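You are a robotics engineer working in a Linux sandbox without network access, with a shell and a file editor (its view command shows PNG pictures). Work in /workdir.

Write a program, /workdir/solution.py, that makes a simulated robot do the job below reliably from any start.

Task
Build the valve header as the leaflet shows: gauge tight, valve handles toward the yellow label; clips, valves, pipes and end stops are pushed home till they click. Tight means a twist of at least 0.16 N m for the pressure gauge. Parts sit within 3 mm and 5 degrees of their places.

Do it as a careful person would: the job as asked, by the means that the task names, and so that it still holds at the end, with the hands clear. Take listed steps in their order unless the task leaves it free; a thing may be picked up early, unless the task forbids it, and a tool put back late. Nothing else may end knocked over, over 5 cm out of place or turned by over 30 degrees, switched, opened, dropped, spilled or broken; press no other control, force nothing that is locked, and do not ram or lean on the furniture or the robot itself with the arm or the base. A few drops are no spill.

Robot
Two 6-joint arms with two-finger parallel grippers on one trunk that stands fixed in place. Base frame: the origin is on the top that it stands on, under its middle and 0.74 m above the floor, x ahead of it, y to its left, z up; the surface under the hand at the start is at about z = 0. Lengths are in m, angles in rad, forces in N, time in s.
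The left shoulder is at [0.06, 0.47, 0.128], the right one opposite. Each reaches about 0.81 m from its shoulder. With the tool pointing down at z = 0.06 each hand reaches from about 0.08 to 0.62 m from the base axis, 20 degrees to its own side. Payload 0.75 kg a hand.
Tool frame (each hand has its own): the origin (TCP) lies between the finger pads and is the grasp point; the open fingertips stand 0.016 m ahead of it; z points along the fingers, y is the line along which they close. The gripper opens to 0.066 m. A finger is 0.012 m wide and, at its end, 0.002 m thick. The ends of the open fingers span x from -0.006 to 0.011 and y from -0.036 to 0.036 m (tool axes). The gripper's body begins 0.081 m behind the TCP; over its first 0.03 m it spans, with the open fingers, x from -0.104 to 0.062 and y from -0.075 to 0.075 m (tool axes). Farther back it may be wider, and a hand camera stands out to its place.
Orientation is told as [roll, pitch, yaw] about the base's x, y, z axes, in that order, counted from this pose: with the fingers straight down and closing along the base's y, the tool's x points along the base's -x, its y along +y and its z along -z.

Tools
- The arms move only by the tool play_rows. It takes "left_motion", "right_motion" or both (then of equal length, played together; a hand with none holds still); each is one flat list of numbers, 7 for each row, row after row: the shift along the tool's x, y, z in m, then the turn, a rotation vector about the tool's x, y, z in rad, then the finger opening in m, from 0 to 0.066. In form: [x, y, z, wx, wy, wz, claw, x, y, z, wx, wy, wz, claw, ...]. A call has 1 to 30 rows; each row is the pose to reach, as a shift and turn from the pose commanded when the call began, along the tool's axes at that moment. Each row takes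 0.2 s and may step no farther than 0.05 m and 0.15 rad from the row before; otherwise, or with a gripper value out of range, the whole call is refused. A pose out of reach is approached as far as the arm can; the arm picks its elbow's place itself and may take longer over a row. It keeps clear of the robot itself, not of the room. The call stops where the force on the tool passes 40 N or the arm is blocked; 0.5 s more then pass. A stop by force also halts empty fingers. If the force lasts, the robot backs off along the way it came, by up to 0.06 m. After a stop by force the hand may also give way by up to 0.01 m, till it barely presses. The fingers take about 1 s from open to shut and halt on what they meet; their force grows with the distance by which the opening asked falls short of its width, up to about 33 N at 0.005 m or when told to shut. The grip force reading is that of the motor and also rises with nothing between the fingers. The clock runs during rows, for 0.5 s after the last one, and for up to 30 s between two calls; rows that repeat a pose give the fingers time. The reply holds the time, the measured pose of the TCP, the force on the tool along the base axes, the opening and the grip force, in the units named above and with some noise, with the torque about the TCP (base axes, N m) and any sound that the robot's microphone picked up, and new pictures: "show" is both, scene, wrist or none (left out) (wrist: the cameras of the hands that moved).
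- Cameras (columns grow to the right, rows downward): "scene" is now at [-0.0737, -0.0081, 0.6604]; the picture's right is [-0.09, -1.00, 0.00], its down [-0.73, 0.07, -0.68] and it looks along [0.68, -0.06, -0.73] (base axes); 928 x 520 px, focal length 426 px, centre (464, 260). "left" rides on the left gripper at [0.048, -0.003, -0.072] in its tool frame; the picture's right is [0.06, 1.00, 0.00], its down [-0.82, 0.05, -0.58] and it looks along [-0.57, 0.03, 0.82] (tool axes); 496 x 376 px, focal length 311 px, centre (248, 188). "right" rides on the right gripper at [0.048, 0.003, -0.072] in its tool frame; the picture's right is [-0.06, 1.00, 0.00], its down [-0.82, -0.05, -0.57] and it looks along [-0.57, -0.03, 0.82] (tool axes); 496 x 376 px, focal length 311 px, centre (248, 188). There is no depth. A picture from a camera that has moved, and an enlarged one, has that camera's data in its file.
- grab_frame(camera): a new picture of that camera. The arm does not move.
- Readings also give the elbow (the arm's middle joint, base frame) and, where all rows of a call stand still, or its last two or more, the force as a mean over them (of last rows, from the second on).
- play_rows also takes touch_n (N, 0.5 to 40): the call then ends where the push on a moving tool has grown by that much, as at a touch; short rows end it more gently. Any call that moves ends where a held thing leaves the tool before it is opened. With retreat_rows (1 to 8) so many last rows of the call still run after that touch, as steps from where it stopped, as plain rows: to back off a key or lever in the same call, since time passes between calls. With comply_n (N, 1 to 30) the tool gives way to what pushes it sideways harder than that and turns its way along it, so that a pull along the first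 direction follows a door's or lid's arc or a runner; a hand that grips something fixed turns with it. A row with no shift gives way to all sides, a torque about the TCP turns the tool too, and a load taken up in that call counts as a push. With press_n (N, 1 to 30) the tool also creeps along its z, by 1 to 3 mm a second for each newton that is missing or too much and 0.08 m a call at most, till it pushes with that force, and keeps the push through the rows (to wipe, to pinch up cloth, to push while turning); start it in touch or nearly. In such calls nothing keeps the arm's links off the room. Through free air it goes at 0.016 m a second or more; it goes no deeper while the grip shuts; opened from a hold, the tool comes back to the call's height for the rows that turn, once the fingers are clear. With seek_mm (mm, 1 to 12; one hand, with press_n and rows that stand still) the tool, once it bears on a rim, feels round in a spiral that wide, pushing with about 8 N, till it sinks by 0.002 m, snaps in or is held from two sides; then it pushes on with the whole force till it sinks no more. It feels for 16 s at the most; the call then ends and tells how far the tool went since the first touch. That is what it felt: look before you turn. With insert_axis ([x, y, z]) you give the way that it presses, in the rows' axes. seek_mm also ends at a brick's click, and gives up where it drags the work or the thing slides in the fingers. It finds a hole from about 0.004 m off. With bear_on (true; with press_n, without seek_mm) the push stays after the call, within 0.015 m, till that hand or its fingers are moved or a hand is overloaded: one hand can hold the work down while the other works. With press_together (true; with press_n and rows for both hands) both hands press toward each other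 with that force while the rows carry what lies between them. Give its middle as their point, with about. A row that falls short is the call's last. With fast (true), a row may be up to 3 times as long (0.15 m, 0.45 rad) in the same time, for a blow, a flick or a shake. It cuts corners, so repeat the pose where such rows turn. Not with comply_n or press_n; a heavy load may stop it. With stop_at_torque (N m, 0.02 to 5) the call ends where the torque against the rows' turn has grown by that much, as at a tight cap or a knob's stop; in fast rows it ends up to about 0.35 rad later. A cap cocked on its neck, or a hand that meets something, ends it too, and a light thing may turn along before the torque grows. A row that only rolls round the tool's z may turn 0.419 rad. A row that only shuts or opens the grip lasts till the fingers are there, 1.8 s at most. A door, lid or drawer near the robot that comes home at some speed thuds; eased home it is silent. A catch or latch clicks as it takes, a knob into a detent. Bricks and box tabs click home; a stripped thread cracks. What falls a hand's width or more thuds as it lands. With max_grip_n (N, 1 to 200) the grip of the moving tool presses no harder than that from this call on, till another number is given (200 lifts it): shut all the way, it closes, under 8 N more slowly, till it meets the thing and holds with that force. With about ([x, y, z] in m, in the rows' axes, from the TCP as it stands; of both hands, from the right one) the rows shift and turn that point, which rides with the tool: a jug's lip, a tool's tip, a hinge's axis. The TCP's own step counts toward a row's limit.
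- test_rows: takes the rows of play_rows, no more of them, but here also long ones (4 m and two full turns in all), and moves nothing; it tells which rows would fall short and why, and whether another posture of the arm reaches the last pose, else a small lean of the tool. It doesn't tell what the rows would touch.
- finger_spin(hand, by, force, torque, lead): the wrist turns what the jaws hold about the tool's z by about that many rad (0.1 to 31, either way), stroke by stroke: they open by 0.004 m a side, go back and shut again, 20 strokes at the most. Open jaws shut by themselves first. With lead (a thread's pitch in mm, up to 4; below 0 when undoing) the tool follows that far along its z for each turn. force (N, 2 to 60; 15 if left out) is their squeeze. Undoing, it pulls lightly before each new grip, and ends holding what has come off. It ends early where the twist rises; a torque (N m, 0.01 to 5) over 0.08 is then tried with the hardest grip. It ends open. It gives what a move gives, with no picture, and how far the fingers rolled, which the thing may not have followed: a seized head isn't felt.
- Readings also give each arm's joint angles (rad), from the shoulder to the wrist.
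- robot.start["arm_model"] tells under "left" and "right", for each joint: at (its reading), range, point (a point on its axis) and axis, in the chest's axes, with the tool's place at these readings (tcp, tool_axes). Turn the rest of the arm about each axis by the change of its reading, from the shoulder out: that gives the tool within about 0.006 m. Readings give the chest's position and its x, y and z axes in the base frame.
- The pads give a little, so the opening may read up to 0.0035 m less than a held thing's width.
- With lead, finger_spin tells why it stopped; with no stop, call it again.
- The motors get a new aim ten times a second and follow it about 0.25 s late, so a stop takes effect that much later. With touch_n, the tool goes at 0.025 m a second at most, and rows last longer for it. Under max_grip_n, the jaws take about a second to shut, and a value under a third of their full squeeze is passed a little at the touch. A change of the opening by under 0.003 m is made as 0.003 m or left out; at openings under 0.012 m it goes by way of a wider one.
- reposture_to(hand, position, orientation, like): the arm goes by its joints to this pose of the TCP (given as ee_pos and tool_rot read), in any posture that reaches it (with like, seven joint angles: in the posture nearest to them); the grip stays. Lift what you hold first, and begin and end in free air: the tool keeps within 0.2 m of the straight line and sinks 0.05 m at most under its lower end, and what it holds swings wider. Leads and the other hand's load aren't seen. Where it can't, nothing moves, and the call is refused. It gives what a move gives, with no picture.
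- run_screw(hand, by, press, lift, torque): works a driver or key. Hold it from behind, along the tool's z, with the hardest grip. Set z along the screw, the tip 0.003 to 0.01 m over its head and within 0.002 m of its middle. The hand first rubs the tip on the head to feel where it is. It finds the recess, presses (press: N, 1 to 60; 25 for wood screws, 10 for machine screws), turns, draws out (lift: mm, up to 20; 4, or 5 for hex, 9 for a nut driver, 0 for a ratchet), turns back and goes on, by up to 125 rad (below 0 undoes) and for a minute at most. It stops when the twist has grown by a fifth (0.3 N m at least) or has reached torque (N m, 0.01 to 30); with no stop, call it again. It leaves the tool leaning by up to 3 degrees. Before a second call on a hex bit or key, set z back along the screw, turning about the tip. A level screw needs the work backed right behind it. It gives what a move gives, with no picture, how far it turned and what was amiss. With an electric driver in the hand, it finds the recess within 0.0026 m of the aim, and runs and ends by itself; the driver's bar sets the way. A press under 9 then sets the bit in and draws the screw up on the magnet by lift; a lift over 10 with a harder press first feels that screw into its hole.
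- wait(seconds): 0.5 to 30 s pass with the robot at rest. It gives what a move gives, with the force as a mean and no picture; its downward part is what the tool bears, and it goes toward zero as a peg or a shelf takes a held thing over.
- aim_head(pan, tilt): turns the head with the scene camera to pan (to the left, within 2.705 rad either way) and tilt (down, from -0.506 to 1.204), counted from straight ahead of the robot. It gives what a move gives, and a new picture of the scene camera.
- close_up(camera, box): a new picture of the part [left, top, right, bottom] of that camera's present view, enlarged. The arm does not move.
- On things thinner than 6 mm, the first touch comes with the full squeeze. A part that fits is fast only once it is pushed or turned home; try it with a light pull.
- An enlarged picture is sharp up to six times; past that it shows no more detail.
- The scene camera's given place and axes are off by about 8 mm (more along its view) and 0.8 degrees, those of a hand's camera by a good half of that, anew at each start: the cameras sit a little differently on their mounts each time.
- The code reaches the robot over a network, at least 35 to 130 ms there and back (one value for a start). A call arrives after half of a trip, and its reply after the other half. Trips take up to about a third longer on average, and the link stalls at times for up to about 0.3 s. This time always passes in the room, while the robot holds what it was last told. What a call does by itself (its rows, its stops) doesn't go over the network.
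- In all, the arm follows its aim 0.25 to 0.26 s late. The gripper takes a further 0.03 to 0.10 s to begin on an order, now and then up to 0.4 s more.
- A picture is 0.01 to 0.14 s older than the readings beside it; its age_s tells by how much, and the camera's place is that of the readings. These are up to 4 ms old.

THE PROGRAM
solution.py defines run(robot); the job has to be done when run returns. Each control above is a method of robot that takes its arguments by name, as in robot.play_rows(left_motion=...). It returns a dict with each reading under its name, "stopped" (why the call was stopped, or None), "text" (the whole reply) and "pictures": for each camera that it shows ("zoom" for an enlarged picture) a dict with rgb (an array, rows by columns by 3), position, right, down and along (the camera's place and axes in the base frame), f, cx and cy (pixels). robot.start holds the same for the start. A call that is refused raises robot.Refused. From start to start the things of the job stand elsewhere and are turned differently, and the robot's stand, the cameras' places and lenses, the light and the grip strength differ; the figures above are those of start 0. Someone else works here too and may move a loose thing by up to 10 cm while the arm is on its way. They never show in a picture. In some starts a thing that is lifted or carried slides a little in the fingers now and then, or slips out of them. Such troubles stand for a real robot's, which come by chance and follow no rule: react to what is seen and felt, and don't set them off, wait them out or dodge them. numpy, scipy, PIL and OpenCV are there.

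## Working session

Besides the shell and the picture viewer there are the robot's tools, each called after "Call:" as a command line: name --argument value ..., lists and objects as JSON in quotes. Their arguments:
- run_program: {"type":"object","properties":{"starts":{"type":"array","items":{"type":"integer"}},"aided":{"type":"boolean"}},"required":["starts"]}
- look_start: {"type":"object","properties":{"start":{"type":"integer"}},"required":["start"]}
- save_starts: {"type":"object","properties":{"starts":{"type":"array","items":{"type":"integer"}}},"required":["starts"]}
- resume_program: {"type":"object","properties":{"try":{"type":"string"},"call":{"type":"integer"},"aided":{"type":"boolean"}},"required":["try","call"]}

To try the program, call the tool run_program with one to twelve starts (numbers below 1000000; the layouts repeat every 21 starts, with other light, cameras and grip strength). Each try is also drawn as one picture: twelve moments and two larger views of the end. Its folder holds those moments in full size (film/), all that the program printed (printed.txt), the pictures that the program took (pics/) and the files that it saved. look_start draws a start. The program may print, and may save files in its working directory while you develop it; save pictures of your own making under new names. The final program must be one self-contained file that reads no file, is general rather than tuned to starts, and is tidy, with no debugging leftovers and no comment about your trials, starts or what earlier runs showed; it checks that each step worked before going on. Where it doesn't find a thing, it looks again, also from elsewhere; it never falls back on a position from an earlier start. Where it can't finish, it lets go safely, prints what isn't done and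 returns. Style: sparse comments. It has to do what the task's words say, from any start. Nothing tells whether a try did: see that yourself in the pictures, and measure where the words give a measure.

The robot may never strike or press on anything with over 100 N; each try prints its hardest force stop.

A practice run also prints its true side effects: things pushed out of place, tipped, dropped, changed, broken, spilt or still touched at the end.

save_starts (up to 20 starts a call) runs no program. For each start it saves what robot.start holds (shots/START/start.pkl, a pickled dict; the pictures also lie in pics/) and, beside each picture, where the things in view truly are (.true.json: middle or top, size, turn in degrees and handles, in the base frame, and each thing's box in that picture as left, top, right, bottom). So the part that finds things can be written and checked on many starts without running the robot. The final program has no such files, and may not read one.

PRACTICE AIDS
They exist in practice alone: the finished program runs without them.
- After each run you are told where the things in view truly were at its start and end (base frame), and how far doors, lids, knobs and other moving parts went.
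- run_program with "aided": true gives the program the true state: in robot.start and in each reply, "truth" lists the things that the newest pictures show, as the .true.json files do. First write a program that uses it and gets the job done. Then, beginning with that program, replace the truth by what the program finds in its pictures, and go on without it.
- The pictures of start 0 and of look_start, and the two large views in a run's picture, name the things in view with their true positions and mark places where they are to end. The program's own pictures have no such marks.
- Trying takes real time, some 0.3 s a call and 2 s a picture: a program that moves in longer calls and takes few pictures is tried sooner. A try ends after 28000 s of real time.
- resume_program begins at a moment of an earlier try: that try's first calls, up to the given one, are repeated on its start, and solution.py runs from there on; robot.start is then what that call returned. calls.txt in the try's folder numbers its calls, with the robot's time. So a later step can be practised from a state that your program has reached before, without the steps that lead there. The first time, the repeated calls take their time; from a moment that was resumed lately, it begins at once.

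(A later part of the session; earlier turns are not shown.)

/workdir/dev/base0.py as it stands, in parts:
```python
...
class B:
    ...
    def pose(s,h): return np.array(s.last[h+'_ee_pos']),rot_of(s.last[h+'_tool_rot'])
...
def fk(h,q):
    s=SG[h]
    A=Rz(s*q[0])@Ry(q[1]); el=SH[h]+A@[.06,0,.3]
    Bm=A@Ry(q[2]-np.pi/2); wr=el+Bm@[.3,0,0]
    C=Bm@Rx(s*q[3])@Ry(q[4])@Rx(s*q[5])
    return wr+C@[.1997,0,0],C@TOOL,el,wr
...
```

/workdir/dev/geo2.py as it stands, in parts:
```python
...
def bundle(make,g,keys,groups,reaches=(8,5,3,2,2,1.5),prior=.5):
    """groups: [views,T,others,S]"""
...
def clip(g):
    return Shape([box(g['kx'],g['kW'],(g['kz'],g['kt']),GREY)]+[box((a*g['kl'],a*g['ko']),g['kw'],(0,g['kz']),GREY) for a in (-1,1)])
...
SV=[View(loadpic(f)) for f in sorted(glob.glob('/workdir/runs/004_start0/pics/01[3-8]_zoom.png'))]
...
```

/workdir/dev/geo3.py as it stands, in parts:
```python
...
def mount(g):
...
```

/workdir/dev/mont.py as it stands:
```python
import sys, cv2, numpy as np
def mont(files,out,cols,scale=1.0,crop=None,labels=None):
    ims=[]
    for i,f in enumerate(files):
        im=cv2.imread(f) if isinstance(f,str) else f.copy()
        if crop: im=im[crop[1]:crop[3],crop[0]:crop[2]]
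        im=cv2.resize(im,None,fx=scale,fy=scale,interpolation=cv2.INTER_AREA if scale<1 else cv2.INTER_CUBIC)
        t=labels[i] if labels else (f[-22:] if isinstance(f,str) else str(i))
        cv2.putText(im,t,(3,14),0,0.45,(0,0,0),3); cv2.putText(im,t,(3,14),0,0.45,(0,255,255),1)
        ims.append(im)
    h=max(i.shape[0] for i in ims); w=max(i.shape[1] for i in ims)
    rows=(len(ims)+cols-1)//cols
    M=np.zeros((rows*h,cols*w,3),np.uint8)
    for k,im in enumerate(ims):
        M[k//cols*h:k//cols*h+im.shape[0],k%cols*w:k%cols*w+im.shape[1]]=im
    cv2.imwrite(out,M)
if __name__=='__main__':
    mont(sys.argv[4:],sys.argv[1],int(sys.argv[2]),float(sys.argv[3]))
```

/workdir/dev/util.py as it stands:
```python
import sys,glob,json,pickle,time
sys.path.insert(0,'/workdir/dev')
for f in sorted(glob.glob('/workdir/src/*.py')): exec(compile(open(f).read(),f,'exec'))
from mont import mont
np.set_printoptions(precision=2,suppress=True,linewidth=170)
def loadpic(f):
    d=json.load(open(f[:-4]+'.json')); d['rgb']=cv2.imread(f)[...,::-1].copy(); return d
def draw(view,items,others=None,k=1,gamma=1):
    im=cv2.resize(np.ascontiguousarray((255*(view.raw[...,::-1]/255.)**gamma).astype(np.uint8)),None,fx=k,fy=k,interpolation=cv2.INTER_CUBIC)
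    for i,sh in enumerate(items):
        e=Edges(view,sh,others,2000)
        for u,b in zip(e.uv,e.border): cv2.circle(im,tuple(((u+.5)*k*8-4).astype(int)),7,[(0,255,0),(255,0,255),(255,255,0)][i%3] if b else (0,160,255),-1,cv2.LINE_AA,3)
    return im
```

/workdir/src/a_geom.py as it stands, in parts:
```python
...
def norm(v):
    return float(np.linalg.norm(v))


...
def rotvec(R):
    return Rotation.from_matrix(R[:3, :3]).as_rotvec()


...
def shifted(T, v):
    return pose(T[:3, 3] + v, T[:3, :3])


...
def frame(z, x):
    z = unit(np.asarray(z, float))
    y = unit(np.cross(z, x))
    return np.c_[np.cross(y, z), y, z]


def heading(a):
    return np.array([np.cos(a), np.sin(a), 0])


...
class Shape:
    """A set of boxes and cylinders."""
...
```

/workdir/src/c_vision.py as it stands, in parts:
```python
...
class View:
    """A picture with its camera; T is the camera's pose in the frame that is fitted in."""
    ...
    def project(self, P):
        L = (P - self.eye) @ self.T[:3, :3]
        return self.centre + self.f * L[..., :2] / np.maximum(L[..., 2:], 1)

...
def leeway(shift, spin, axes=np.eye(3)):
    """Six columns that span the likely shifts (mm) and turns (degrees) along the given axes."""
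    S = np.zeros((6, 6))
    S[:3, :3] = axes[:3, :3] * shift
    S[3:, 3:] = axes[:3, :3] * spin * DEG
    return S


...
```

View /workdir/view/a.png

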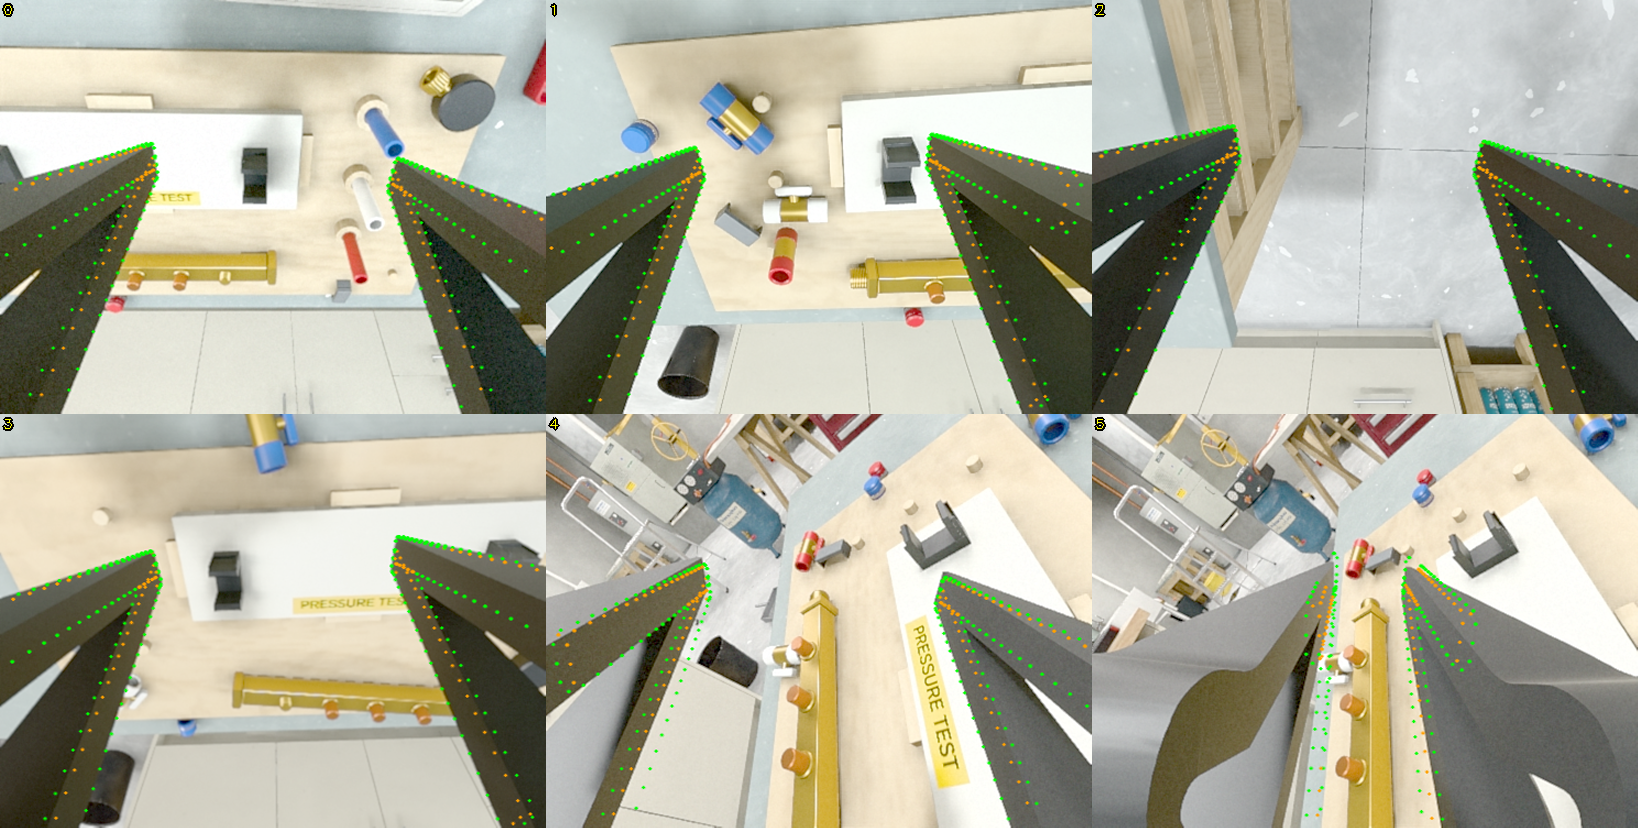

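```bash
cd /workdir; cat > src/d_arm.py <<'EOF'


# ---------------------------------------------------------------- arm model

LEFT, RIGHT = -1, 1
LOW = np.array([-3., -1.78, .08, -3., .22, -3.])
HIGH = np.array([3., 1.19, 3.1, 3., 2.1, 3.])
FLANGE = np.array([[0, 0, 1.], [0, 1, 0], [-1, 0, 0]])
DOWN = np.diag([-1., 1, -1])
UPPER, FORE, TOOL = np.array([60., 0, 300]), 300., 199.7
OPEN = 66.


def shoulder(side):
    return np.array([60., -470 * side, 128])


def spin(axis, a):
    R = np.zeros(np.shape(a) + (3, 3))
    i, j = (axis + 1) % 3, (axis + 2) % 3
    R[..., axis, axis] = 1
    R[..., i, i] = R[..., j, j] = np.cos(a)
    R[..., j, i], R[..., i, j] = np.sin(a), -np.sin(a)
    return R


def links(side, q):
    """Tool pose, wrist and elbow for joint angles (one set or many)."""
    q = np.moveaxis(q, -1, 0)
    A = spin(2, side * q[0]) @ spin(1, q[1])
    B = A @ spin(1, q[2] - PI / 2)
    C = B @ spin(0, side * q[3]) @ spin(1, q[4]) @ spin(0, side * q[5])
    elbow = shoulder(side) + A @ UPPER
    wrist = elbow + B[..., 0] * FORE
    T = np.zeros(C.shape[:-2] + (4, 4))
    T[..., :3, :3], T[..., :3, 3], T[..., 3, 3] = C @ FLANGE, wrist + C[..., 0] * TOOL, 1
    return T, wrist, elbow


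def forward(side, q):
    return links(side, q)[0]


def inverse(side, T):
    """Joint angles for tool poses, and the room that is left to the limits (rad; below 0 is out of reach)."""
    C = T[..., :3, :3] @ FLANGE.T
    w = T[..., :3, 3] - C[..., 0] * TOOL - shoulder(side)
    a, r = np.arctan2(w[..., 1], w[..., 0]), np.hypot(w[..., 0], w[..., 1])
    d, upper = np.hypot(r, w[..., 2]), norm(UPPER)
    up = np.arctan2(w[..., 2], r) + np.arccos(np.clip((upper ** 2 + d ** 2 - FORE ** 2) / (2 * upper * d), -1, 1))
    rise = np.arctan2(w[..., 2] - upper * np.sin(up), r - upper * np.cos(up))
    q1 = PI / 2 - up - np.arctan2(UPPER[0], UPPER[2])
    M = np.swapaxes(spin(2, a) @ spin(1, -rise), -1, -2) @ C
    q = np.stack([side * a, q1, PI / 2 - q1 - rise, side * np.arctan2(M[..., 1, 0], -M[..., 2, 0]),
                  np.arccos(np.clip(M[..., 0, 0], -1, 1)), side * np.arctan2(M[..., 0, 1], M[..., 0, 2])], -1)
    return q, np.minimum(np.minimum(q - LOW, HIGH - q).min(-1), (598 - d) / 100)


def jacobian(side, q):
    T = forward(side, q + 1e-5 * np.eye(7, 6, -1))
    return np.array([np.r_[gap(T[0], t)] for t in T[1:]]).T * 1e5


def hand_balls():
    """Balls that fill the hand: place in the tool's axes, share of the opening along y, radius."""
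    out = []
    for s in (-1, 1):
        for z in (14.5, 10, 5, -1, -8, -16, -26, -38, -52, -66):
            back = (15 - z) / 70
            r = min(1.2 + 6.5 * back, 8)
            lo, hi = max(-2 - 24 * back, -26) + r, min(9 + 18 * back, 27) - r
            for x in np.linspace(lo, hi, 3 if z > -20 else 4):
                out.append((x, s * (r + 6 * back ** 2), z, s / 2, r))
    out += [(x, y, -91, 0, 15) for x in (-11, 11) for y in np.linspace(-66, 66, 7)]
    out += [(x, 0, z, 0, r) for x, z, r in ((52, -79, 13), (36, -88, 11), (5, -116, 28), (-25, -116, 28), (-60, -112, 24),
                                            (-93, -108, 30), (0, -148, 34), (0, -175, 36), (0, -200, 44))]
    return np.array(out)


HAND = hand_balls()
RADII = np.r_[HAND[:, 4], [46, 40, 36, 36, 36, 40, 52], [42] * 4]
WARY = np.r_[np.clip((15 - HAND[:, 2]) / 16, 0, 8), [10] * 11]


def hand_points(T, opening):
    P = HAND[:, :3] + np.multiply.outer(opening, np.outer(HAND[:, 3], Y))
    return P @ np.swapaxes(T[..., :3, :3], -1, -2) + T[..., None, :3, 3]


def arm_points(side, q, opening):
    T, wrist, elbow = links(side, q)
    fore = [wrist + (elbow - wrist) * s for s in np.linspace(1 / 7, 1, 7)]
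    upper = [elbow + (shoulder(side) - elbow) * s for s in (.2, .4, .6, .8)]
    return np.concatenate([hand_points(T, opening), np.stack(fore + upper, -2)], -2)
EOF
cat > dev/collect.py <<'EOF'

import pickle
def run(robot):
    st={'r':robot.start}; N={LEFT:'left',RIGHT:'right'}
    def read(s):
        r=st['r']; return pose(np.array(r[N[s]+'_ee_pos'])*1e3,Rotation.from_euler('xyz',r[N[s]+'_tool_rot']).as_matrix()@DOWN)
    cmd={}; log=[]
    def keep(tag,s,r,**k):
        if 'left_ee_pos' in r: st['r']=r
        log.append(dict(tag=tag,side=s,cmd=cmd.get(s),r={a:b for a,b in r.items() if a!='text'},**k))
    def post(s,T):
        cmd[s]=T; keep('post',s,robot.reposture_to(hand=N[s],position=list(T[:3,3]/1e3),orientation=list(Rotation.from_matrix(T[:3,:3]@DOWN).as_euler('xyz'))))
    def rows(s,Ts,w=66,tag='move',**kw):
        for i in range(0,len(Ts),30):
            m=[]
            for T in Ts[i:i+30]:
                D=inv(cmd[s])@T; m+=list(D[:3,3]/1e3)+list(rotvec(D))+[w/1e3]
            q0=inverse(s,cmd[s])[0]; cmd[s]=T
            keep(tag,s,robot.play_rows(**{N[s]+'_motion':[float(x) for x in m]},**(kw if i+30>=len(Ts) else {})),q0=q0)
    def goq(s,q,**kw):
        q0=inverse(s,cmd[s])[0]; Ts=forward(s,np.linspace(q0,q,200)); out=[]; last=cmd[s]
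        for a,b in zip(Ts[:-1],Ts[1:]):
            v,w=gap(last,b)
            if norm(v)>45 or norm(w)>.14: out.append(a); last=a
        rows(s,out+[Ts[-1]],**kw)
    park={s:pose([350,-540*s,270],DOWN) for s in N}
    for s in N: post(s,park[s])
    r=robot.aim_head(pan=0,tilt=.85); keep('head',0,r); v=View(r['pictures']['scene'])
    for y in (230,-230):
        c=v.project(np.array([450.,y,20])); h=v.f/426*np.array([928,520])/6
        keep('tile',0,robot.close_up(camera='scene',box=[int(a) for a in np.r_[c-h,c+h]]))
    print(sorted(log[-1]['r']))
    for s in N:
        for w in (66,40,24,8): rows(s,[cmd[s]]*4,w,tag='fingers',show='wrist')
    if STAGE>0:
      rng=np.random.default_rng(1)
      for s in N:
        n=0
        while n<22:
            t=rng.uniform(0,55)*DEG; a=rng.uniform(-PI,PI); z=heading(a)*np.sin(t)-Z*np.cos(t)
            R=frame(z,heading(rng.uniform(-PI,PI))); look=R@[-.5749,0,.8175]
            if look[2]>-.5: continue
            aim=np.array([rng.choice([425,425,590]),rng.uniform(-130,130),40]); T=pose(aim-look*rng.uniform(150,230)+R@[-48,0,72]-R@[0,0,0]*1.,R)
            T=shifted(T,R@[-30,0,0])
            q,room=inverse(s,T)
            if room<.1: continue
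            P=arm_points(s,np.linspace(inverse(s,cmd[s])[0],q,30),66.); low=P[...,2]-RADII
            if low[:,:-4].min()<125 or ((P[...,0]-RADII<320-low*.55)&(low<285)&(abs(P[...,1])<380))[:,:-4].any(): 
                if rng.random()<.01: goq(s,inverse(s,pose([430,-200*s,230],DOWN))[0])
                continue
            goq(s,q,tag='look',show='wrist'); n+=1
        goq(s,inverse(s,pose([430,-300*s,250],DOWN))[0]); goq(s,inverse(s,park[s])[0])
      s=RIGHT
      for T in (pose([425,-10,70],rot(Z*.9)@rot(Y*-.7)@DOWN),pose([425,-65,70],DOWN)):
        goq(s,inverse(s,shifted(T,Z*90))[0],w=0); goq(s,inverse(s,T)[0],w=0)
        for dz in list(range(0,-60,-5))+list(range(-60,11,10)):
            rows(s,[shifted(T,Z*dz)]*3,0,tag='press')
            if st['r']['stopped']: break
        post(s,shifted(T,Z*90))
      post(s,park[s])
    s=LEFT
    goq(s,inverse(s,pose([450,300,260],DOWN))[0])
    goq(s,inverse(s,pose([400,110,230],frame([-.25,-.3,-1],X)))[0],tag='leaflet',show='wrist')
    pickle.dump(log,open('log.pkl','wb'))
EOF
cat > mk.sh <<'EOF'
#!/bin/bash
cd /workdir; cat src/*.py "$@" > solution.py
EOF
chmod +x mk.sh; ./mk.sh dev/collect.py; echo "STAGE=1" >> solution.py
cat > dev/t.py <<'EOF'
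exec(open('/workdir/dev/util.py').read())
import base0
for s,h in ((LEFT,'left'),(RIGHT,'right')):
    q=np.array([.5,.3,1.4,.7,.9,-1.]); T=forward(s,q); p,R=base0.fk(h,q)[:2]; print(abs(T[:3,3]-p*1e3).max(),abs(T[:3,:3]-R).max(),inverse(s,T))
print(len(HAND), inverse(LEFT,pose([400,110,230],frame([-.25,-.3,-1],X))), inverse(RIGHT,pose([425,-65,70],DOWN)),inverse(RIGHT,pose([425,-65,160],DOWN)))
EOF
python3 dev/t.py
```

```text
1.7053025658242404e-13 4.440892098500626e-16 (array([ 0.5,  0.3,  1.4,  0.7,  0.9, -1. ]), np.float64(0.68))
1.7053025658242404e-13 4.440892098500626e-16 (array([ 0.5,  0.3,  1.4,  0.7,  0.9, -1. ]), np.float64(0.68))
91 (array([ 0.67,  0.5 ,  0.89,  0.38,  1.75, -2.44]), np.float64(0.2802183217855838)) (array([0.84, 0.75, 0.95, 0.  , 1.44, 0.84]), np.float64(0.3468047255576164)) (array([0.84, 0.76, 0.62, 0.  , 1.76, 0.84]), np.float64(0.05602422354716282))
```

```bash
cd /workdir; sed -i 's/pose(\[425,-65,70\],DOWN)/pose([425,-38,70],DOWN)/; s/shifted(T,Z\*90)/shifted(T,Z*40)/g' dev/collect.py; sed -i 's/^      post(s,park\[s\])/      goq(s,inverse(s,pose([430,-300*s,250],DOWN))[0]); post(s,park[s])/' dev/collect.py; ./mk.sh dev/collect.py; echo "STAGE=1" >> solution.py
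```

```text
(no output)
```

Call:
run_program --starts '[13,14,15,16]'

```text
start 13: the program ran to its end; ended at 261 s after 113 calls; force stops 1, the hardest at 45 N; side effects: none; picture: runs/012_start13/film.png
truly, at the start (base frame, m): brass header middle [0.623, -0.007, 0.039], turned 86.0 degrees; saddle clip middle [0.509, -0.241, 0.024], turned -21.0 degrees; saddle clip middle [0.558, 0.342, 0.024], turned 118.0 degrees; pressure gauge middle [0.353, 0.351, 0.025], turned 5.0 degrees; red push-fit valve middle [0.594, -0.251, 0.024], turned 122.0 degrees; white push-fit valve middle [0.505, -0.085, 0.024], turned 160.0 degrees; blue push-fit valve middle [0.34, -0.172, 0.024], turned -92.0 degrees; red pipe length middle [0.52, 0.285, 0.057], turned 90.0 degrees; white pipe length middle [0.445, 0.285, 0.057], turned 90.0 degrees; blue pipe length middle [0.37, 0.285, 0.057], turned 90.0 degrees; red end stop middle [0.347, -0.352, 0.011], turned -77.0 degrees; white end stop middle [0.418, 0.421, 0.011], turned -54.0 degrees; blue end stop middle [0.442, -0.267, 0.025], turned 30.0 degrees; leaflet middle [0.16, -0.007, 0.133], turned 91.0 degrees; header mount middle [0.425, 0.05, 0.042], turned 90.0 degrees; valve header board middle [0.485, 0.05, 0.016], turned 90.0 degrees
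truly, at the end (base frame, m): brass header middle [0.624, -0.007, 0.039], turned 86.0 degrees; saddle clip middle [0.509, -0.241, 0.024], turned -21.0 degrees; saddle clip middle [0.558, 0.342, 0.024], turned 118.0 degrees; pressure gauge middle [0.353, 0.352, 0.025], turned 5.0 degrees; red push-fit valve middle [0.594, -0.251, 0.024], turned 122.0 degrees; white push-fit valve middle [0.505, -0.085, 0.024], turned 160.0 degrees; blue push-fit valve middle [0.34, -0.171, 0.024], turned -92.0 degrees; red pipe length middle [0.52, 0.285, 0.057], turned 90.0 degrees; white pipe length middle [0.445, 0.285, 0.057], turned 90.0 degrees; blue pipe length middle [0.37, 0.285, 0.057], turned 90.0 degrees; red end stop middle [0.347, -0.352, 0.011], turned -77.0 degrees; white end stop middle [0.418, 0.421, 0.011], turned -54.0 degrees; blue end stop middle [0.442, -0.267, 0.025], turned 30.0 degrees; header mount middle [0.425, 0.05, 0.042], turned 90.0 degrees; valve header board middle [0.485, 0.05, 0.016], turned 90.0 degrees; leaflet middle [0.16, -0.007, 0.133], turned 91.0 degrees
['3.77 times; it has an f, cx and cy of its own', 'pictures', 'stopped']

start 14: the program ran to its end; ended at 258 s after 113 calls; force stops 1, the hardest at 47 N; side effects: none; picture: runs/012_start14/film.png
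truly, at the start (base frame, m): brass header middle [0.575, 0.041, 0.039], turned 90.0 degrees; saddle clip middle [0.538, -0.205, 0.024], turned -61.0 degrees; saddle clip middle [0.636, 0.033, 0.016], turned -89.0 degrees; pressure gauge middle [0.562, 0.341, 0.025], turned -59.0 degrees; red push-fit valve middle [0.517, -0.154, 0.024], turned -103.0 degrees; white push-fit valve middle [0.449, -0.242, 0.024], turned 135.0 degrees; blue push-fit valve middle [0.395, -0.174, 0.024], turned -168.0 degrees; red pipe length middle [0.52, 0.285, 0.057], turned 90.0 degrees; white pipe length middle [0.445, 0.285, 0.057], turned 90.0 degrees; blue pipe length middle [0.37, 0.285, 0.057], turned 90.0 degrees; red end stop middle [0.552, -0.281, 0.025], turned -88.0 degrees; white end stop middle [0.474, 0.377, 0.025], turned 122.0 degrees; blue end stop middle [0.489, -0.336, 0.011], turned -59.0 degrees; leaflet middle [0.179, 0.019, 0.133], turned 84.0 degrees; header mount middle [0.425, 0.05, 0.042], turned 90.0 degrees; valve header board middle [0.485, 0.05, 0.016], turned 90.0 degrees
truly, at the end (base frame, m): brass header middle [0.575, 0.041, 0.039], turned 90.0 degrees; saddle clip middle [0.538, -0.205, 0.024], turned -60.0 degrees; saddle clip middle [0.636, 0.033, 0.016], turned -89.0 degrees; pressure gauge middle [0.562, 0.341, 0.025], turned -59.0 degrees; red push-fit valve middle [0.517, -0.154, 0.024], turned -103.0 degrees; white push-fit valve middle [0.449, -0.242, 0.024], turned 135.0 degrees; blue push-fit valve middle [0.395, -0.174, 0.024], turned -168.0 degrees; red pipe length middle [0.52, 0.285, 0.057], turned 90.0 degrees; white pipe length middle [0.445, 0.285, 0.057], turned 90.0 degrees; blue pipe length middle [0.37, 0.285, 0.057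], turned 90.0 degrees; red end stop middle [0.552, -0.281, 0.025], turned -88.0 degrees; white end stop middle [0.474, 0.377, 0.025], turned 122.0 degrees; blue end stop middle [0.489, -0.336, 0.011], turned -59.0 degrees; header mount middle [0.425, 0.05, 0.042], turned 90.0 degrees; valve header board middle [0.485, 0.05, 0.016], turned 90.0 degrees; leaflet middle [0.179, 0.019, 0.133], turned 84.0 degrees
['3.71 times; it has an f, cx and cy of its own', 'pictures', 'stopped']

start 15: the program ran to its end; ended at 266 s after 113 calls; force stops 1, the hardest at 45 N; side effects: none; picture: runs/012_start15/film.png
truly, at the start (base frame, m): brass header middle [0.575, -0.009, 0.039], turned 90.0 degrees; saddle clip middle [0.445, -0.221, 0.024], turned -97.0 degrees; saddle clip middle [0.595, 0.194, 0.024], turned 96.0 degrees; pressure gauge middle [0.579, 0.294, 0.025], turned -105.0 degrees; red push-fit valve middle [0.525, -0.181, 0.024], turned -17.0 degrees; white push-fit valve middle [0.626, -0.148, 0.024], turned -28.0 degrees; blue push-fit valve middle [0.332, -0.239, 0.024], turned 59.0 degrees; red pipe length middle [0.52, 0.235, 0.057], turned 90.0 degrees; white pipe length middle [0.445, 0.235, 0.057], turned 90.0 degrees; blue pipe length middle [0.37, 0.235, 0.057], turned 90.0 degrees; red end stop middle [0.327, -0.366, 0.011], turned -77.0 degrees; white end stop middle [0.488, 0.283, 0.025], turned -12.0 degrees; blue end stop middle [0.685, -0.278, 0.011], turned 71.0 degrees; leaflet middle [0.193, 0.015, 0.133], turned 91.0 degrees; header mount middle [0.425, 0.0, 0.042], turned 90.0 degrees; valve header board middle [0.485, 0.0, 0.016], turned 90.0 degrees
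truly, at the end (base frame, m): brass header middle [0.575, -0.009, 0.039], turned 90.0 degrees; saddle clip middle [0.445, -0.221, 0.024], turned -97.0 degrees; saddle clip middle [0.595, 0.194, 0.024], turned 96.0 degrees; pressure gauge middle [0.58, 0.295, 0.025], turned -105.0 degrees; red push-fit valve middle [0.525, -0.181, 0.024], turned -17.0 degrees; white push-fit valve middle [0.626, -0.148, 0.024], turned -28.0 degrees; blue push-fit valve middle [0.332, -0.239, 0.024], turned 59.0 degrees; red pipe length middle [0.52, 0.235, 0.057], turned 90.0 degrees; white pipe length middle [0.445, 0.235, 0.057], turned 90.0 degrees; blue pipe length middle [0.37, 0.235, 0.057], turned 90.0 degrees; red end stop middle [0.327, -0.366, 0.011], turned -77.0 degrees; white end stop middle [0.488, 0.283, 0.025], turned -12.0 degrees; blue end stop middle [0.685, -0.278, 0.011], turned 71.0 degrees; header mount middle [0.425, 0.0, 0.042], turned 90.0 degrees; valve header board middle [0.485, 0.0, 0.016], turned 90.0 degrees; leaflet middle [0.193, 0.015, 0.133], turned 91.0 degrees
['3.59 times; it has an f, cx and cy of its own', 'pictures', 'stopped']

start 16: the program ran to its end; ended at 266 s after 113 calls; force stops 1, the hardest at 43 N; side effects: none; picture: runs/012_start16/film.png
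truly, at the start (base frame, m): brass header middle [0.575, 0.041, 0.039], turned 90.0 degrees; saddle clip middle [0.561, -0.244, 0.024], turned 123.0 degrees; saddle clip middle [0.573, 0.271, 0.024], turned -101.0 degrees; pressure gauge middle [0.599, 0.326, 0.025], turned 47.0 degrees; red push-fit valve middle [0.512, -0.07, 0.024], turned 152.0 degrees; white push-fit valve middle [0.428, -0.222, 0.024], turned -83.0 degrees; blue push-fit valve middle [0.309, -0.02, 0.02], turned 149.0 degrees; red pipe length middle [0.52, 0.285, 0.057], turned 90.0 degrees; white pipe length middle [0.445, 0.285, 0.057], turned 90.0 degrees; blue pipe length middle [0.37, 0.285, 0.057], turned 90.0 degrees; red end stop middle [0.642, -0.13, 0.025], turned -180.0 degrees; white end stop middle [0.468, 0.45, 0.011], turned 112.0 degrees; blue end stop middle [0.338, -0.275, 0.025], turned -53.0 degrees; leaflet middle [0.168, -0.048, 0.133], turned 88.0 degrees; header mount middle [0.425, 0.05, 0.042], turned 90.0 degrees; valve header board middle [0.485, 0.05, 0.016], turned 90.0 degrees
truly, at the end (base frame, m): brass header middle [0.575, 0.041, 0.039], turned 90.0 degrees; saddle clip middle [0.561, -0.244, 0.024], turned 123.0 degrees; saddle clip middle [0.573, 0.271, 0.024], turned -101.0 degrees; pressure gauge middle [0.599, 0.326, 0.025], turned 47.0 degrees; red push-fit valve middle [0.512, -0.069, 0.024], turned 152.0 degrees; white push-fit valve middle [0.428, -0.222, 0.024], turned -83.0 degrees; blue push-fit valve middle [0.309, -0.019, 0.02], turned 149.0 degrees; red pipe length middle [0.52, 0.285, 0.057], turned 90.0 degrees; white pipe length middle [0.445, 0.285, 0.057], turned 90.0 degrees; blue pipe length middle [0.37, 0.285, 0.057], turned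 90.0 degrees; red end stop middle [0.642, -0.13, 0.025], turned -180.0 degrees; white end stop middle [0.468, 0.45, 0.011], turned 112.0 degrees; blue end stop middle [0.338, -0.275, 0.025], turned -53.0 degrees; header mount middle [0.426, 0.051, 0.042], turned 90.0 degrees; valve header board middle [0.485, 0.05, 0.016], turned 90.0 degrees; leaflet middle [0.168, -0.048, 0.133], turned 88.0 degrees
['3.33 times; it has an f, cx and cy of its own', 'pictures', 'stopped']
```

```bash
cd /workdir; cat >> dev/util.py <<'EOF'
NAME={-1:'left',1:'right'}
def readT(r,s): return pose(np.array(r[NAME[s]+'_ee_pos'])*1e3,Rotation.from_euler('xyz',r[NAME[s]+'_tool_rot']).as_matrix()@DOWN)
def readq(r,s): return np.delete(np.array(r[NAME[s]+'_joint angles']),2)
def truth(s): return {(t['name'],i):t for i,t in enumerate(json.load(open(f'/workdir/shots/{s}/pics/000_scene.true.json'))['things'])}
EOF
cat > dev/t.py <<'EOF'
exec(open('/workdir/dev/util.py').read())
np.set_printoptions(precision=1)
log=pickle.load(open('/workdir/runs/012_start13/log.pkl','rb'))
for e in log:
    if e['tag']=='press':
        r=e['r']; T=readT(r,1); q=readq(r,1); F=np.array(r.get('right_mean force',r['right_force'])); J=jacobian(1,q); J[:3]/=1e3
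        print(round(e['cmd'][2,3]),T[:3,3],'F',F,'dq',(q-inverse(1,e['cmd'])[0])*1e3,'tau',J.T@np.r_[F,r['right_torque']],r['stopped'] or '')
EOF
python3 dev/t.py
```

```text
70 [423.4 -11.9  62.8] F [ 0.6 -0.7  3.4] dq [ 0.9 10.9  1.3 -6.9  7.2  8.9] tau [-0.5 -1.8 -1.1 -0.1 -0.2 -0.1] 
65 [423.7 -11.5  58.6] F [0.9 0.8 3.4] dq [ 0.9 10.   0.2 -4.9  8.3  6.9] tau [-0.1 -1.9 -1.5 -0.1 -0.4 -0. ] 
60 [423.5 -11.3  53.5] F [0.5 1.  3.3] dq [ 0.9  8.8  0.4 -4.9  7.2  6.9] tau [ 0.1 -1.8 -1.4  0.1 -0.4  0. ] 
55 [423.8 -11.   50.7] F [ 1.  -0.   4.6] dq [ 0.9  7.5 -0.2 -2.9  6.1  4.9] tau [-0.5 -2.6 -1.8 -0.  -0.6  0. ] 
50 [424.3  -9.9  50.6] F [-0.5  0.1  7.6] dq [ 0.9 -1.   0.5 -2.9 -1.1  2.8] tau [ 0.2 -4.3 -2.7  0.  -0.8  0. ] 
45 [425.4  -8.5  50.3] F [-2.  -2.  10.5] dq [ 0.9 -6.7 -3.5 -1.9 -0.4  1.8] tau [ 0.2 -5.8 -3.   0.  -0.8 -0. ] 
40 [426.2  -7.3  50.2] F [-1.7 -2.2 12.8] dq [  0.9 -11.5  -7.2  -1.9  -1.9   1.8] tau [ 0.  -7.2 -4.  -0.  -1.2 -0. ] 
35 [427.1  -6.   50.3] F [-1.6 -2.2 15.2] dq [  0.9 -18.5  -7.6   0.1  -5.4  -0.2] tau [-0.1 -8.7 -4.9 -0.  -1.5 -0. ] 
30 [428.2  -4.5  50.3] F [-2.9 -3.1 18.2] dq [  0.9 -26.7  -8.8   2.1 -10.1  -2.2] tau [  0.2 -10.3  -5.7   0.   -1.7  -0. ] 
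25 [429.1  -3.7  50.1] F [-5.5 -7.8 21.1] dq [  0.9 -32.1 -11.7  -1.9  -9.8  -0.2] tau [ -0.3 -11.6  -5.2  -0.   -1.3  -0. ] 
20 [430.3  -2.6  49.9] F [-7.2 -9.9 23.4] dq [  0.9 -39.6 -14.3  -2.9  -9.7  -0.2] tau [ -0.3 -12.8  -5.3  -0.1  -1.3  -0.1] 
15 [431.2  -1.1  50. ] F [ -8.9 -12.2  25.9] dq [  0.9 -46.2 -16.6  -2.8 -11.7   1.8] tau [ -0.3 -14.2  -5.4  -0.1  -1.3  -0.1] 
10 [432.2   0.3  49.5] F [ -9.7 -12.2  28.2] dq [  0.9 -52.1 -18.7  -2.8 -12.9   1.8] tau [  0.1 -15.5  -6.2  -0.1  -1.6  -0.1] 
20 [432.4   0.4  49.6] F [-4.7 -5.6 18.7] dq [  1.9 -31.6 -21.3  -6.9 -23.7   4.8] tau [  0.2 -11.   -5.5  -0.1  -1.9  -0.1] 
30 [431.5  -0.9  50.2] F [ 0.8  1.8 12.4] dq [  1.9 -13.7 -20.8  -6.9 -26.1   6.8] tau [ 0.4 -8.  -5.9 -0.1 -2.4 -0.1] 
40 [429.4  -3.8  50.1] F [1.2 3.  8.5] dq [  0.9  -2.5 -16.2  -4.9 -18.9   8.8] tau [ 0.6 -5.6 -4.6  0.  -2.  -0. ] 
50 [427.1  -6.6  50.5] F [1.4 3.4 4.9] dq [  0.9   9.  -10.5  -2.9 -13.1   6.8] tau [ 0.6 -3.4 -3.3  0.  -1.4 -0. ] 
60 [424.8  -9.8  50.4] F [2.2 3.7 1.3] dq [ 0.9 18.8 -1.6 -4.9 -6.8  8.9] tau [ 0.3 -1.3 -2.   0.1 -1.   0. ] 
70 [422.2 -12.9  50.7] F [ 1.8  3.1 -2.2] dq [ 0.9 27.9  8.3 -1.9 -4.8  2.9] tau [ 0.3  0.9 -0.4  0.1 -0.4  0. ] 
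80 [419.7 -16.   52.3] F [-0.3  1.  -5.4] dq [ 0.9 35.3 18.4  0.1  1.7  1.9] tau [0.4 2.9 1.7 0.1 0.4 0.1] 
70 [419.9 -38.2  57.5] F [4.8 6.6 1.6] dq [ 4.7 19.2  6.9  2.   3.3 -3.3] tau [ 0.4 -1.4 -2.1  0.1 -1.5 -0. ] 
65 [420.6 -37.6  55.4] F [3.7 5.2 2. ] dq [ 4.7 17.9 -0.4  2.   4.9 -3.3] tau [ 0.3 -1.5 -1.9  0.  -1.1 -0. ] 
60 [421.2 -36.9  52.3] F [2.5 3.6 2.6] dq [ 4.7 16.2 -5.9  2.   6.1 -3.3] tau [ 0.2 -1.7 -1.7 -0.  -0.8 -0. ] 
55 [421.2 -37.3  50.1] F [7.1 9.3 8.8] dq [ 4.7 13.1 -7.6  3.  11.9 -3.3] tau [ 0.3 -5.7 -5.   0.1 -2.1 -0. ] 
50 [421.1 -37.4  50.1] F [ 4.4  6.  12.9] dq [  4.7   6.6 -10.7   3.   19.4  -3.3] tau [ 0.3 -7.5 -5.1  0.1 -1.1 -0.1] 
45 [421.  -37.4  50.1] F [ 2.7  3.8 16.4] dq [ 4.7 -5.2 -7.   3.  18.6 -3.3] tau [ 0.3 -9.2 -5.5  0.1 -0.5 -0.1] 
40 [421.  -37.5  50.1] F [ 1.2  1.9 18.8] dq [  4.7 -16.4   0.3   3.   18.5  -3.3] tau [  0.2 -10.3  -5.7   0.1   0.   -0.1] 
35 [420.9 -37.5  50.1] F [-1.1 -0.7 22.3] dq [  4.7 -26.   -2.8   3.   23.1  -5.3] tau [  0.3 -11.9  -5.8   0.1   0.8  -0.1] 
30 [420.9 -37.4  50.1] F [-10.1 -11.6  24.9] dq [  4.7 -29.8 -12.3   3.   36.5  -5.3] tau [  0.2 -12.4  -3.4   0.1   3.5  -0.1] 
25 [420.9 -37.4  50.1] F [-3.4 -2.7 32. ] dq [  4.7 -35.  -14.2   3.   44.6  -5.3] tau [  0.5 -16.9  -7.8   0.3   1.6  -0. ] 
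20 [424.3 -33.5  50. ] F [-1.7 -0.8 32.1] dq [  4.7 -41.5 -20.6   3.   29.4  -5.3] tau [  0.6 -17.5  -8.7   0.2   0.8  -0.1] 
15 [424.4 -33.4  49.9] F [ 0.1  0.8 37.7] dq [  4.7 -46.2 -28.4   5.   40.   -5.3] tau [  0.4 -20.7 -10.9   0.2   0.4  -0.1] 
10 [423.9 -31.2  50.8] F [1.2 1.6 0.3] dq [  6.7 -53.2 -34.8   9.   45.4  -5.3] tau [-0.  -0.4 -0.7  0.1 -0.5  0.1] stopped in row 2 (right hand): the force on the tool passed its limit at 45 N (the readings are from after the stop); the commanded pose is now the measured one
```

```bash
cd /workdir; cat > dev/t.py <<'EOF'
exec(open('/workdir/dev/util.py').read())
np.set_printoptions(precision=1)
D=[]
for st in (13,14,15,16):
  log=pickle.load(open(f'/workdir/runs/012_start{st}/log.pkl','rb'))
  for e in log:
    if e['tag'] in('look','move','press') and not e['r']['stopped']:
        s=e['side']; r=e['r']; q=readq(r,s); qc=inverse(s,e['cmd'])[0]; J=jacobian(s,q); J[:3]/=1e3
        tau=J.T@np.r_[r[NAME[s]+'_force'],r[NAME[s]+'_torque']]
        mid=J[2]-100/1e3*np.cross(J[3:].T,readT(r,s)[:3,2])[:,2]
        D.append((st,s,e['tag'],(q-qc)*1e3,qc-e['q0'],tau,mid))
for j in range(6):
    print('joint',j)
    for key in [(st,s) for st in (13,14,15,16) for s in (-1,1)][:8:1 if j in(1,2) else 3]:
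        d=[x for x in D if x[:2]==key and x[2]!='press' and abs(x[4][j])>.06]
        dq=np.array([x[3][j] for x in d]); sg=np.array([np.sign(x[4][j]) for x in d]); g=np.array([-x[6][j] for x in d]); t=np.array([x[5][j] for x in d])
        A=np.c_[g,-sg,-sg*abs(g)] if j in (1,2) else np.c_[g,-sg] if j in(3,4) else np.c_[1+0*g,-sg]
        c=np.linalg.lstsq(A,dq,rcond=None)[0]
        B=np.c_[dq,A[:,0]]; k=np.linalg.lstsq(B,t,rcond=None)[0]
        print('  ',key,len(d),'sag,w',c,'res',(dq-A@c).std().round(1),'K',(k[0]*1e3).round(),'sag2',(-k[1]/k[0]).round(1),'res',(t-B@k).std().round(2),'g',g.mean().round(2))
EOF
python3 dev/t.py
```

```text
joint 0
   (13, -1) 25 sag,w [-0.   4.1] res 2.1 K 32.0 sag2 -2.5 res 0.69 g 0.0
   (14, 1) 18 sag,w [-0.2  4.6] res 1.4 K 24.0 sag2 -2.2 res 0.55 g 0.0
   (16, -1) 25 sag,w [0.6 6.1] res 1.6 K 22.0 sag2 -4.8 res 0.84 g -0.0
joint 1
   (13, -1) 21 sag,w [45.9 -7.  39.9] res 3.1 K 2.0 sag2 -317.9 res 0.86 g 0.49
   (13, 1) 22 sag,w [44.8  6.8 14.5] res 4.0 K -33.0 sag2 55.0 res 0.64 g 0.49
   (14, -1) 21 sag,w [47.6  4.7 17.3] res 2.4 K -16.0 sag2 109.4 res 1.14 g 0.49
   (14, 1) 22 sag,w [45.   8.4  7.6] res 2.8 K -62.0 sag2 61.7 res 1.0 g 0.49
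   (15, -1) 21 sag,w [45.2  0.9 24.3] res 2.6 K -15.0 sag2 112.8 res 1.08 g 0.49
   (15, 1) 22 sag,w [44.3  3.2 20. ] res 2.6 K -49.0 sag2 53.0 res 0.71 g 0.49
   (16, -1) 21 sag,w [47.5  2.1 20.5] res 3.1 K -3.0 sag2 230.5 res 1.05 g 0.49
   (16, 1) 22 sag,w [44.3 16.4 -6.9] res 2.5 K -50.0 sag2 52.6 res 0.68 g 0.49
joint 2
   (13, -1) 23 sag,w [ 22.8 -48.3 182.1] res 5.6 K 183.0 sag2 16.3 res 1.85 g 0.31
   (13, 1) 26 sag,w [  28.3   83.9 -249.4] res 7.1 K 187.0 sag2 25.0 res 2.15 g 0.3
   (14, -1) 23 sag,w [ 19.9  35.4 -87.2] res 4.3 K 272.0 sag2 19.0 res 1.7 g 0.31
   (14, 1) 26 sag,w [ 23.4  25.9 -57.6] res 5.2 K 298.0 sag2 19.3 res 1.99 g 0.3
   (15, -1) 23 sag,w [ 28.3 -12.5  67.5] res 4.1 K 263.0 sag2 23.9 res 1.82 g 0.31
   (15, 1) 26 sag,w [  28.3   51.3 -142.2] res 4.2 K 279.0 sag2 25.4 res 1.56 g 0.3
   (16, -1) 23 sag,w [ 17.   19.8 -40.8] res 4.7 K 256.0 sag2 18.7 res 1.69 g 0.31
   (16, 1) 26 sag,w [21.9  5.8 15.7] res 5.2 K 233.0 sag2 20.5 res 1.69 g 0.3
joint 3
   (13, -1) 23 sag,w [134.3   3.1] res 2.6 K 19.0 sag2 114.0 res 0.22 g -0.01
   (14, 1) 17 sag,w [67.5  2.6] res 2.3 K -1.0 sag2 5373.8 res 0.21 g -0.01
   (16, -1) 23 sag,w [98.8  2. ] res 3.2 K 10.0 sag2 166.7 res 0.26 g -0.01
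joint 4
   (13, -1) 24 sag,w [181.5   2.7] res 4.0 K 20.0 sag2 2325.3 res 1.76 g 0.01
   (14, 1) 21 sag,w [-5.3  2.8] res 4.5 K -0.0 sag2 -10276.4 res 2.42 g 0.01
   (16, -1) 24 sag,w [41.7  2.1] res 3.5 K 75.0 sag2 817.8 res 1.87 g 0.01
joint 5
   (13, -1) 29 sag,w [-0.3  8.4] res 2.7 K 12.0 sag2 -0.1 res 0.05 g 0.0
   (14, 1) 29 sag,w [-1.   7.6] res 2.2 K 12.0 sag2 -1.3 res 0.04 g 0.0
   (16, -1) 29 sag,w [-1.   9.2] res 2.3 K 12.0 sag2 -1.1 res 0.04 g -0.0
```

```bash
cd /workdir; cat > dev/t.py <<'EOF'
exec(open("/workdir/dev/geo3.py").read().rsplit("\nif __"+"name__",1)[0])
G.update(pt=16,sy=125.3,sb=12,sx=22.6,sw=12.3,ci=13.5,co=19.9,rw=1.7,rt=50.5,ct=55.5,c1=2,c2=.5,cz=2,
  g0=56,g1=66,gl=30,gh=10,y0=171,y1=181,yl=30,px0=-55,px1=20,px2=100,py=-235,pr=7,ph=12,hr=15,hh=18,hy=235)
def furn(g):
    s=[]
    for a in (-1,1): s+=[box((a*g['g0'],a*g['g1']),g['gl'],(0,g['gh']),WOOD),box(g['yl'],(a*g['y0'],a*g['y1']),(0,g['gh']),WOOD)]
    s+=[rod(g['pr'],0,g['ph'],WOOD,np.array([g[k],g['py'],0])) for k in ('px0','px1','px2')]
    for x,c in ((-55,BLUE),(20,WHITE),(95,RED)): s+=[rod(g['hr'],0,g['hh'],WOOD,np.array([x,g['hy'],0])),rod(8,0,85,c,np.array([x,g['hy'],0]))]
    return Shape(s)+mount(g)+board
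f=Fit(SV,mount(G)+board,M,leeway(2,.3),search=False)
for v in SV: v.T=M@inv(f.T)@v.T
gs=[[SV,M,None,leeway(1,.1)]]
bundle(furn,G,['g1','gl','gh','y1','yl','px0','px1','px2','py','pr','ph','hr','hh','hy'],gs,(12,10,8,6,4,3,2,2))
ims=[draw(v,[furn(G).at(gs[0][1])]) for v in SV[3:]]
log=pickle.load(open('/workdir/runs/012_start13/log.pkl','rb'))
ims+=[log[2]['r']['pictures']['scene']['rgb'][...,::-1],log[3]['r']['pictures']['zoom']['rgb'][...,::-1],log[4]['r']['pictures']['zoom']['rgb'][...,::-1]]
mont(ims,'/workdir/view/a.png',3,.7)
mont([pickle.load(open(f'/workdir/runs/012_start{s}/log.pkl','rb'))[-1]['r']['pictures']['left']['rgb'][:200,:,::-1] for s in (13,14,15,16)],'/workdir/view/b.png',2,1.2)
EOF
python3 dev/t.py
```

```text
g1=68.02(0.11) gl=29.87(0.11) gh=8.46(0.11) y1=183.19(0.10) yl=29.96(0.14) px0=-55.57(0.24) px1=19.39(0.26) px2=94.36(0.22) py=-235.42(0.12) pr=7.02(0.08) ph=10.77(0.23) hr=15.02(0.06) hh=16.73(0.15) hy=235.26(0.07) rms 0.41
```

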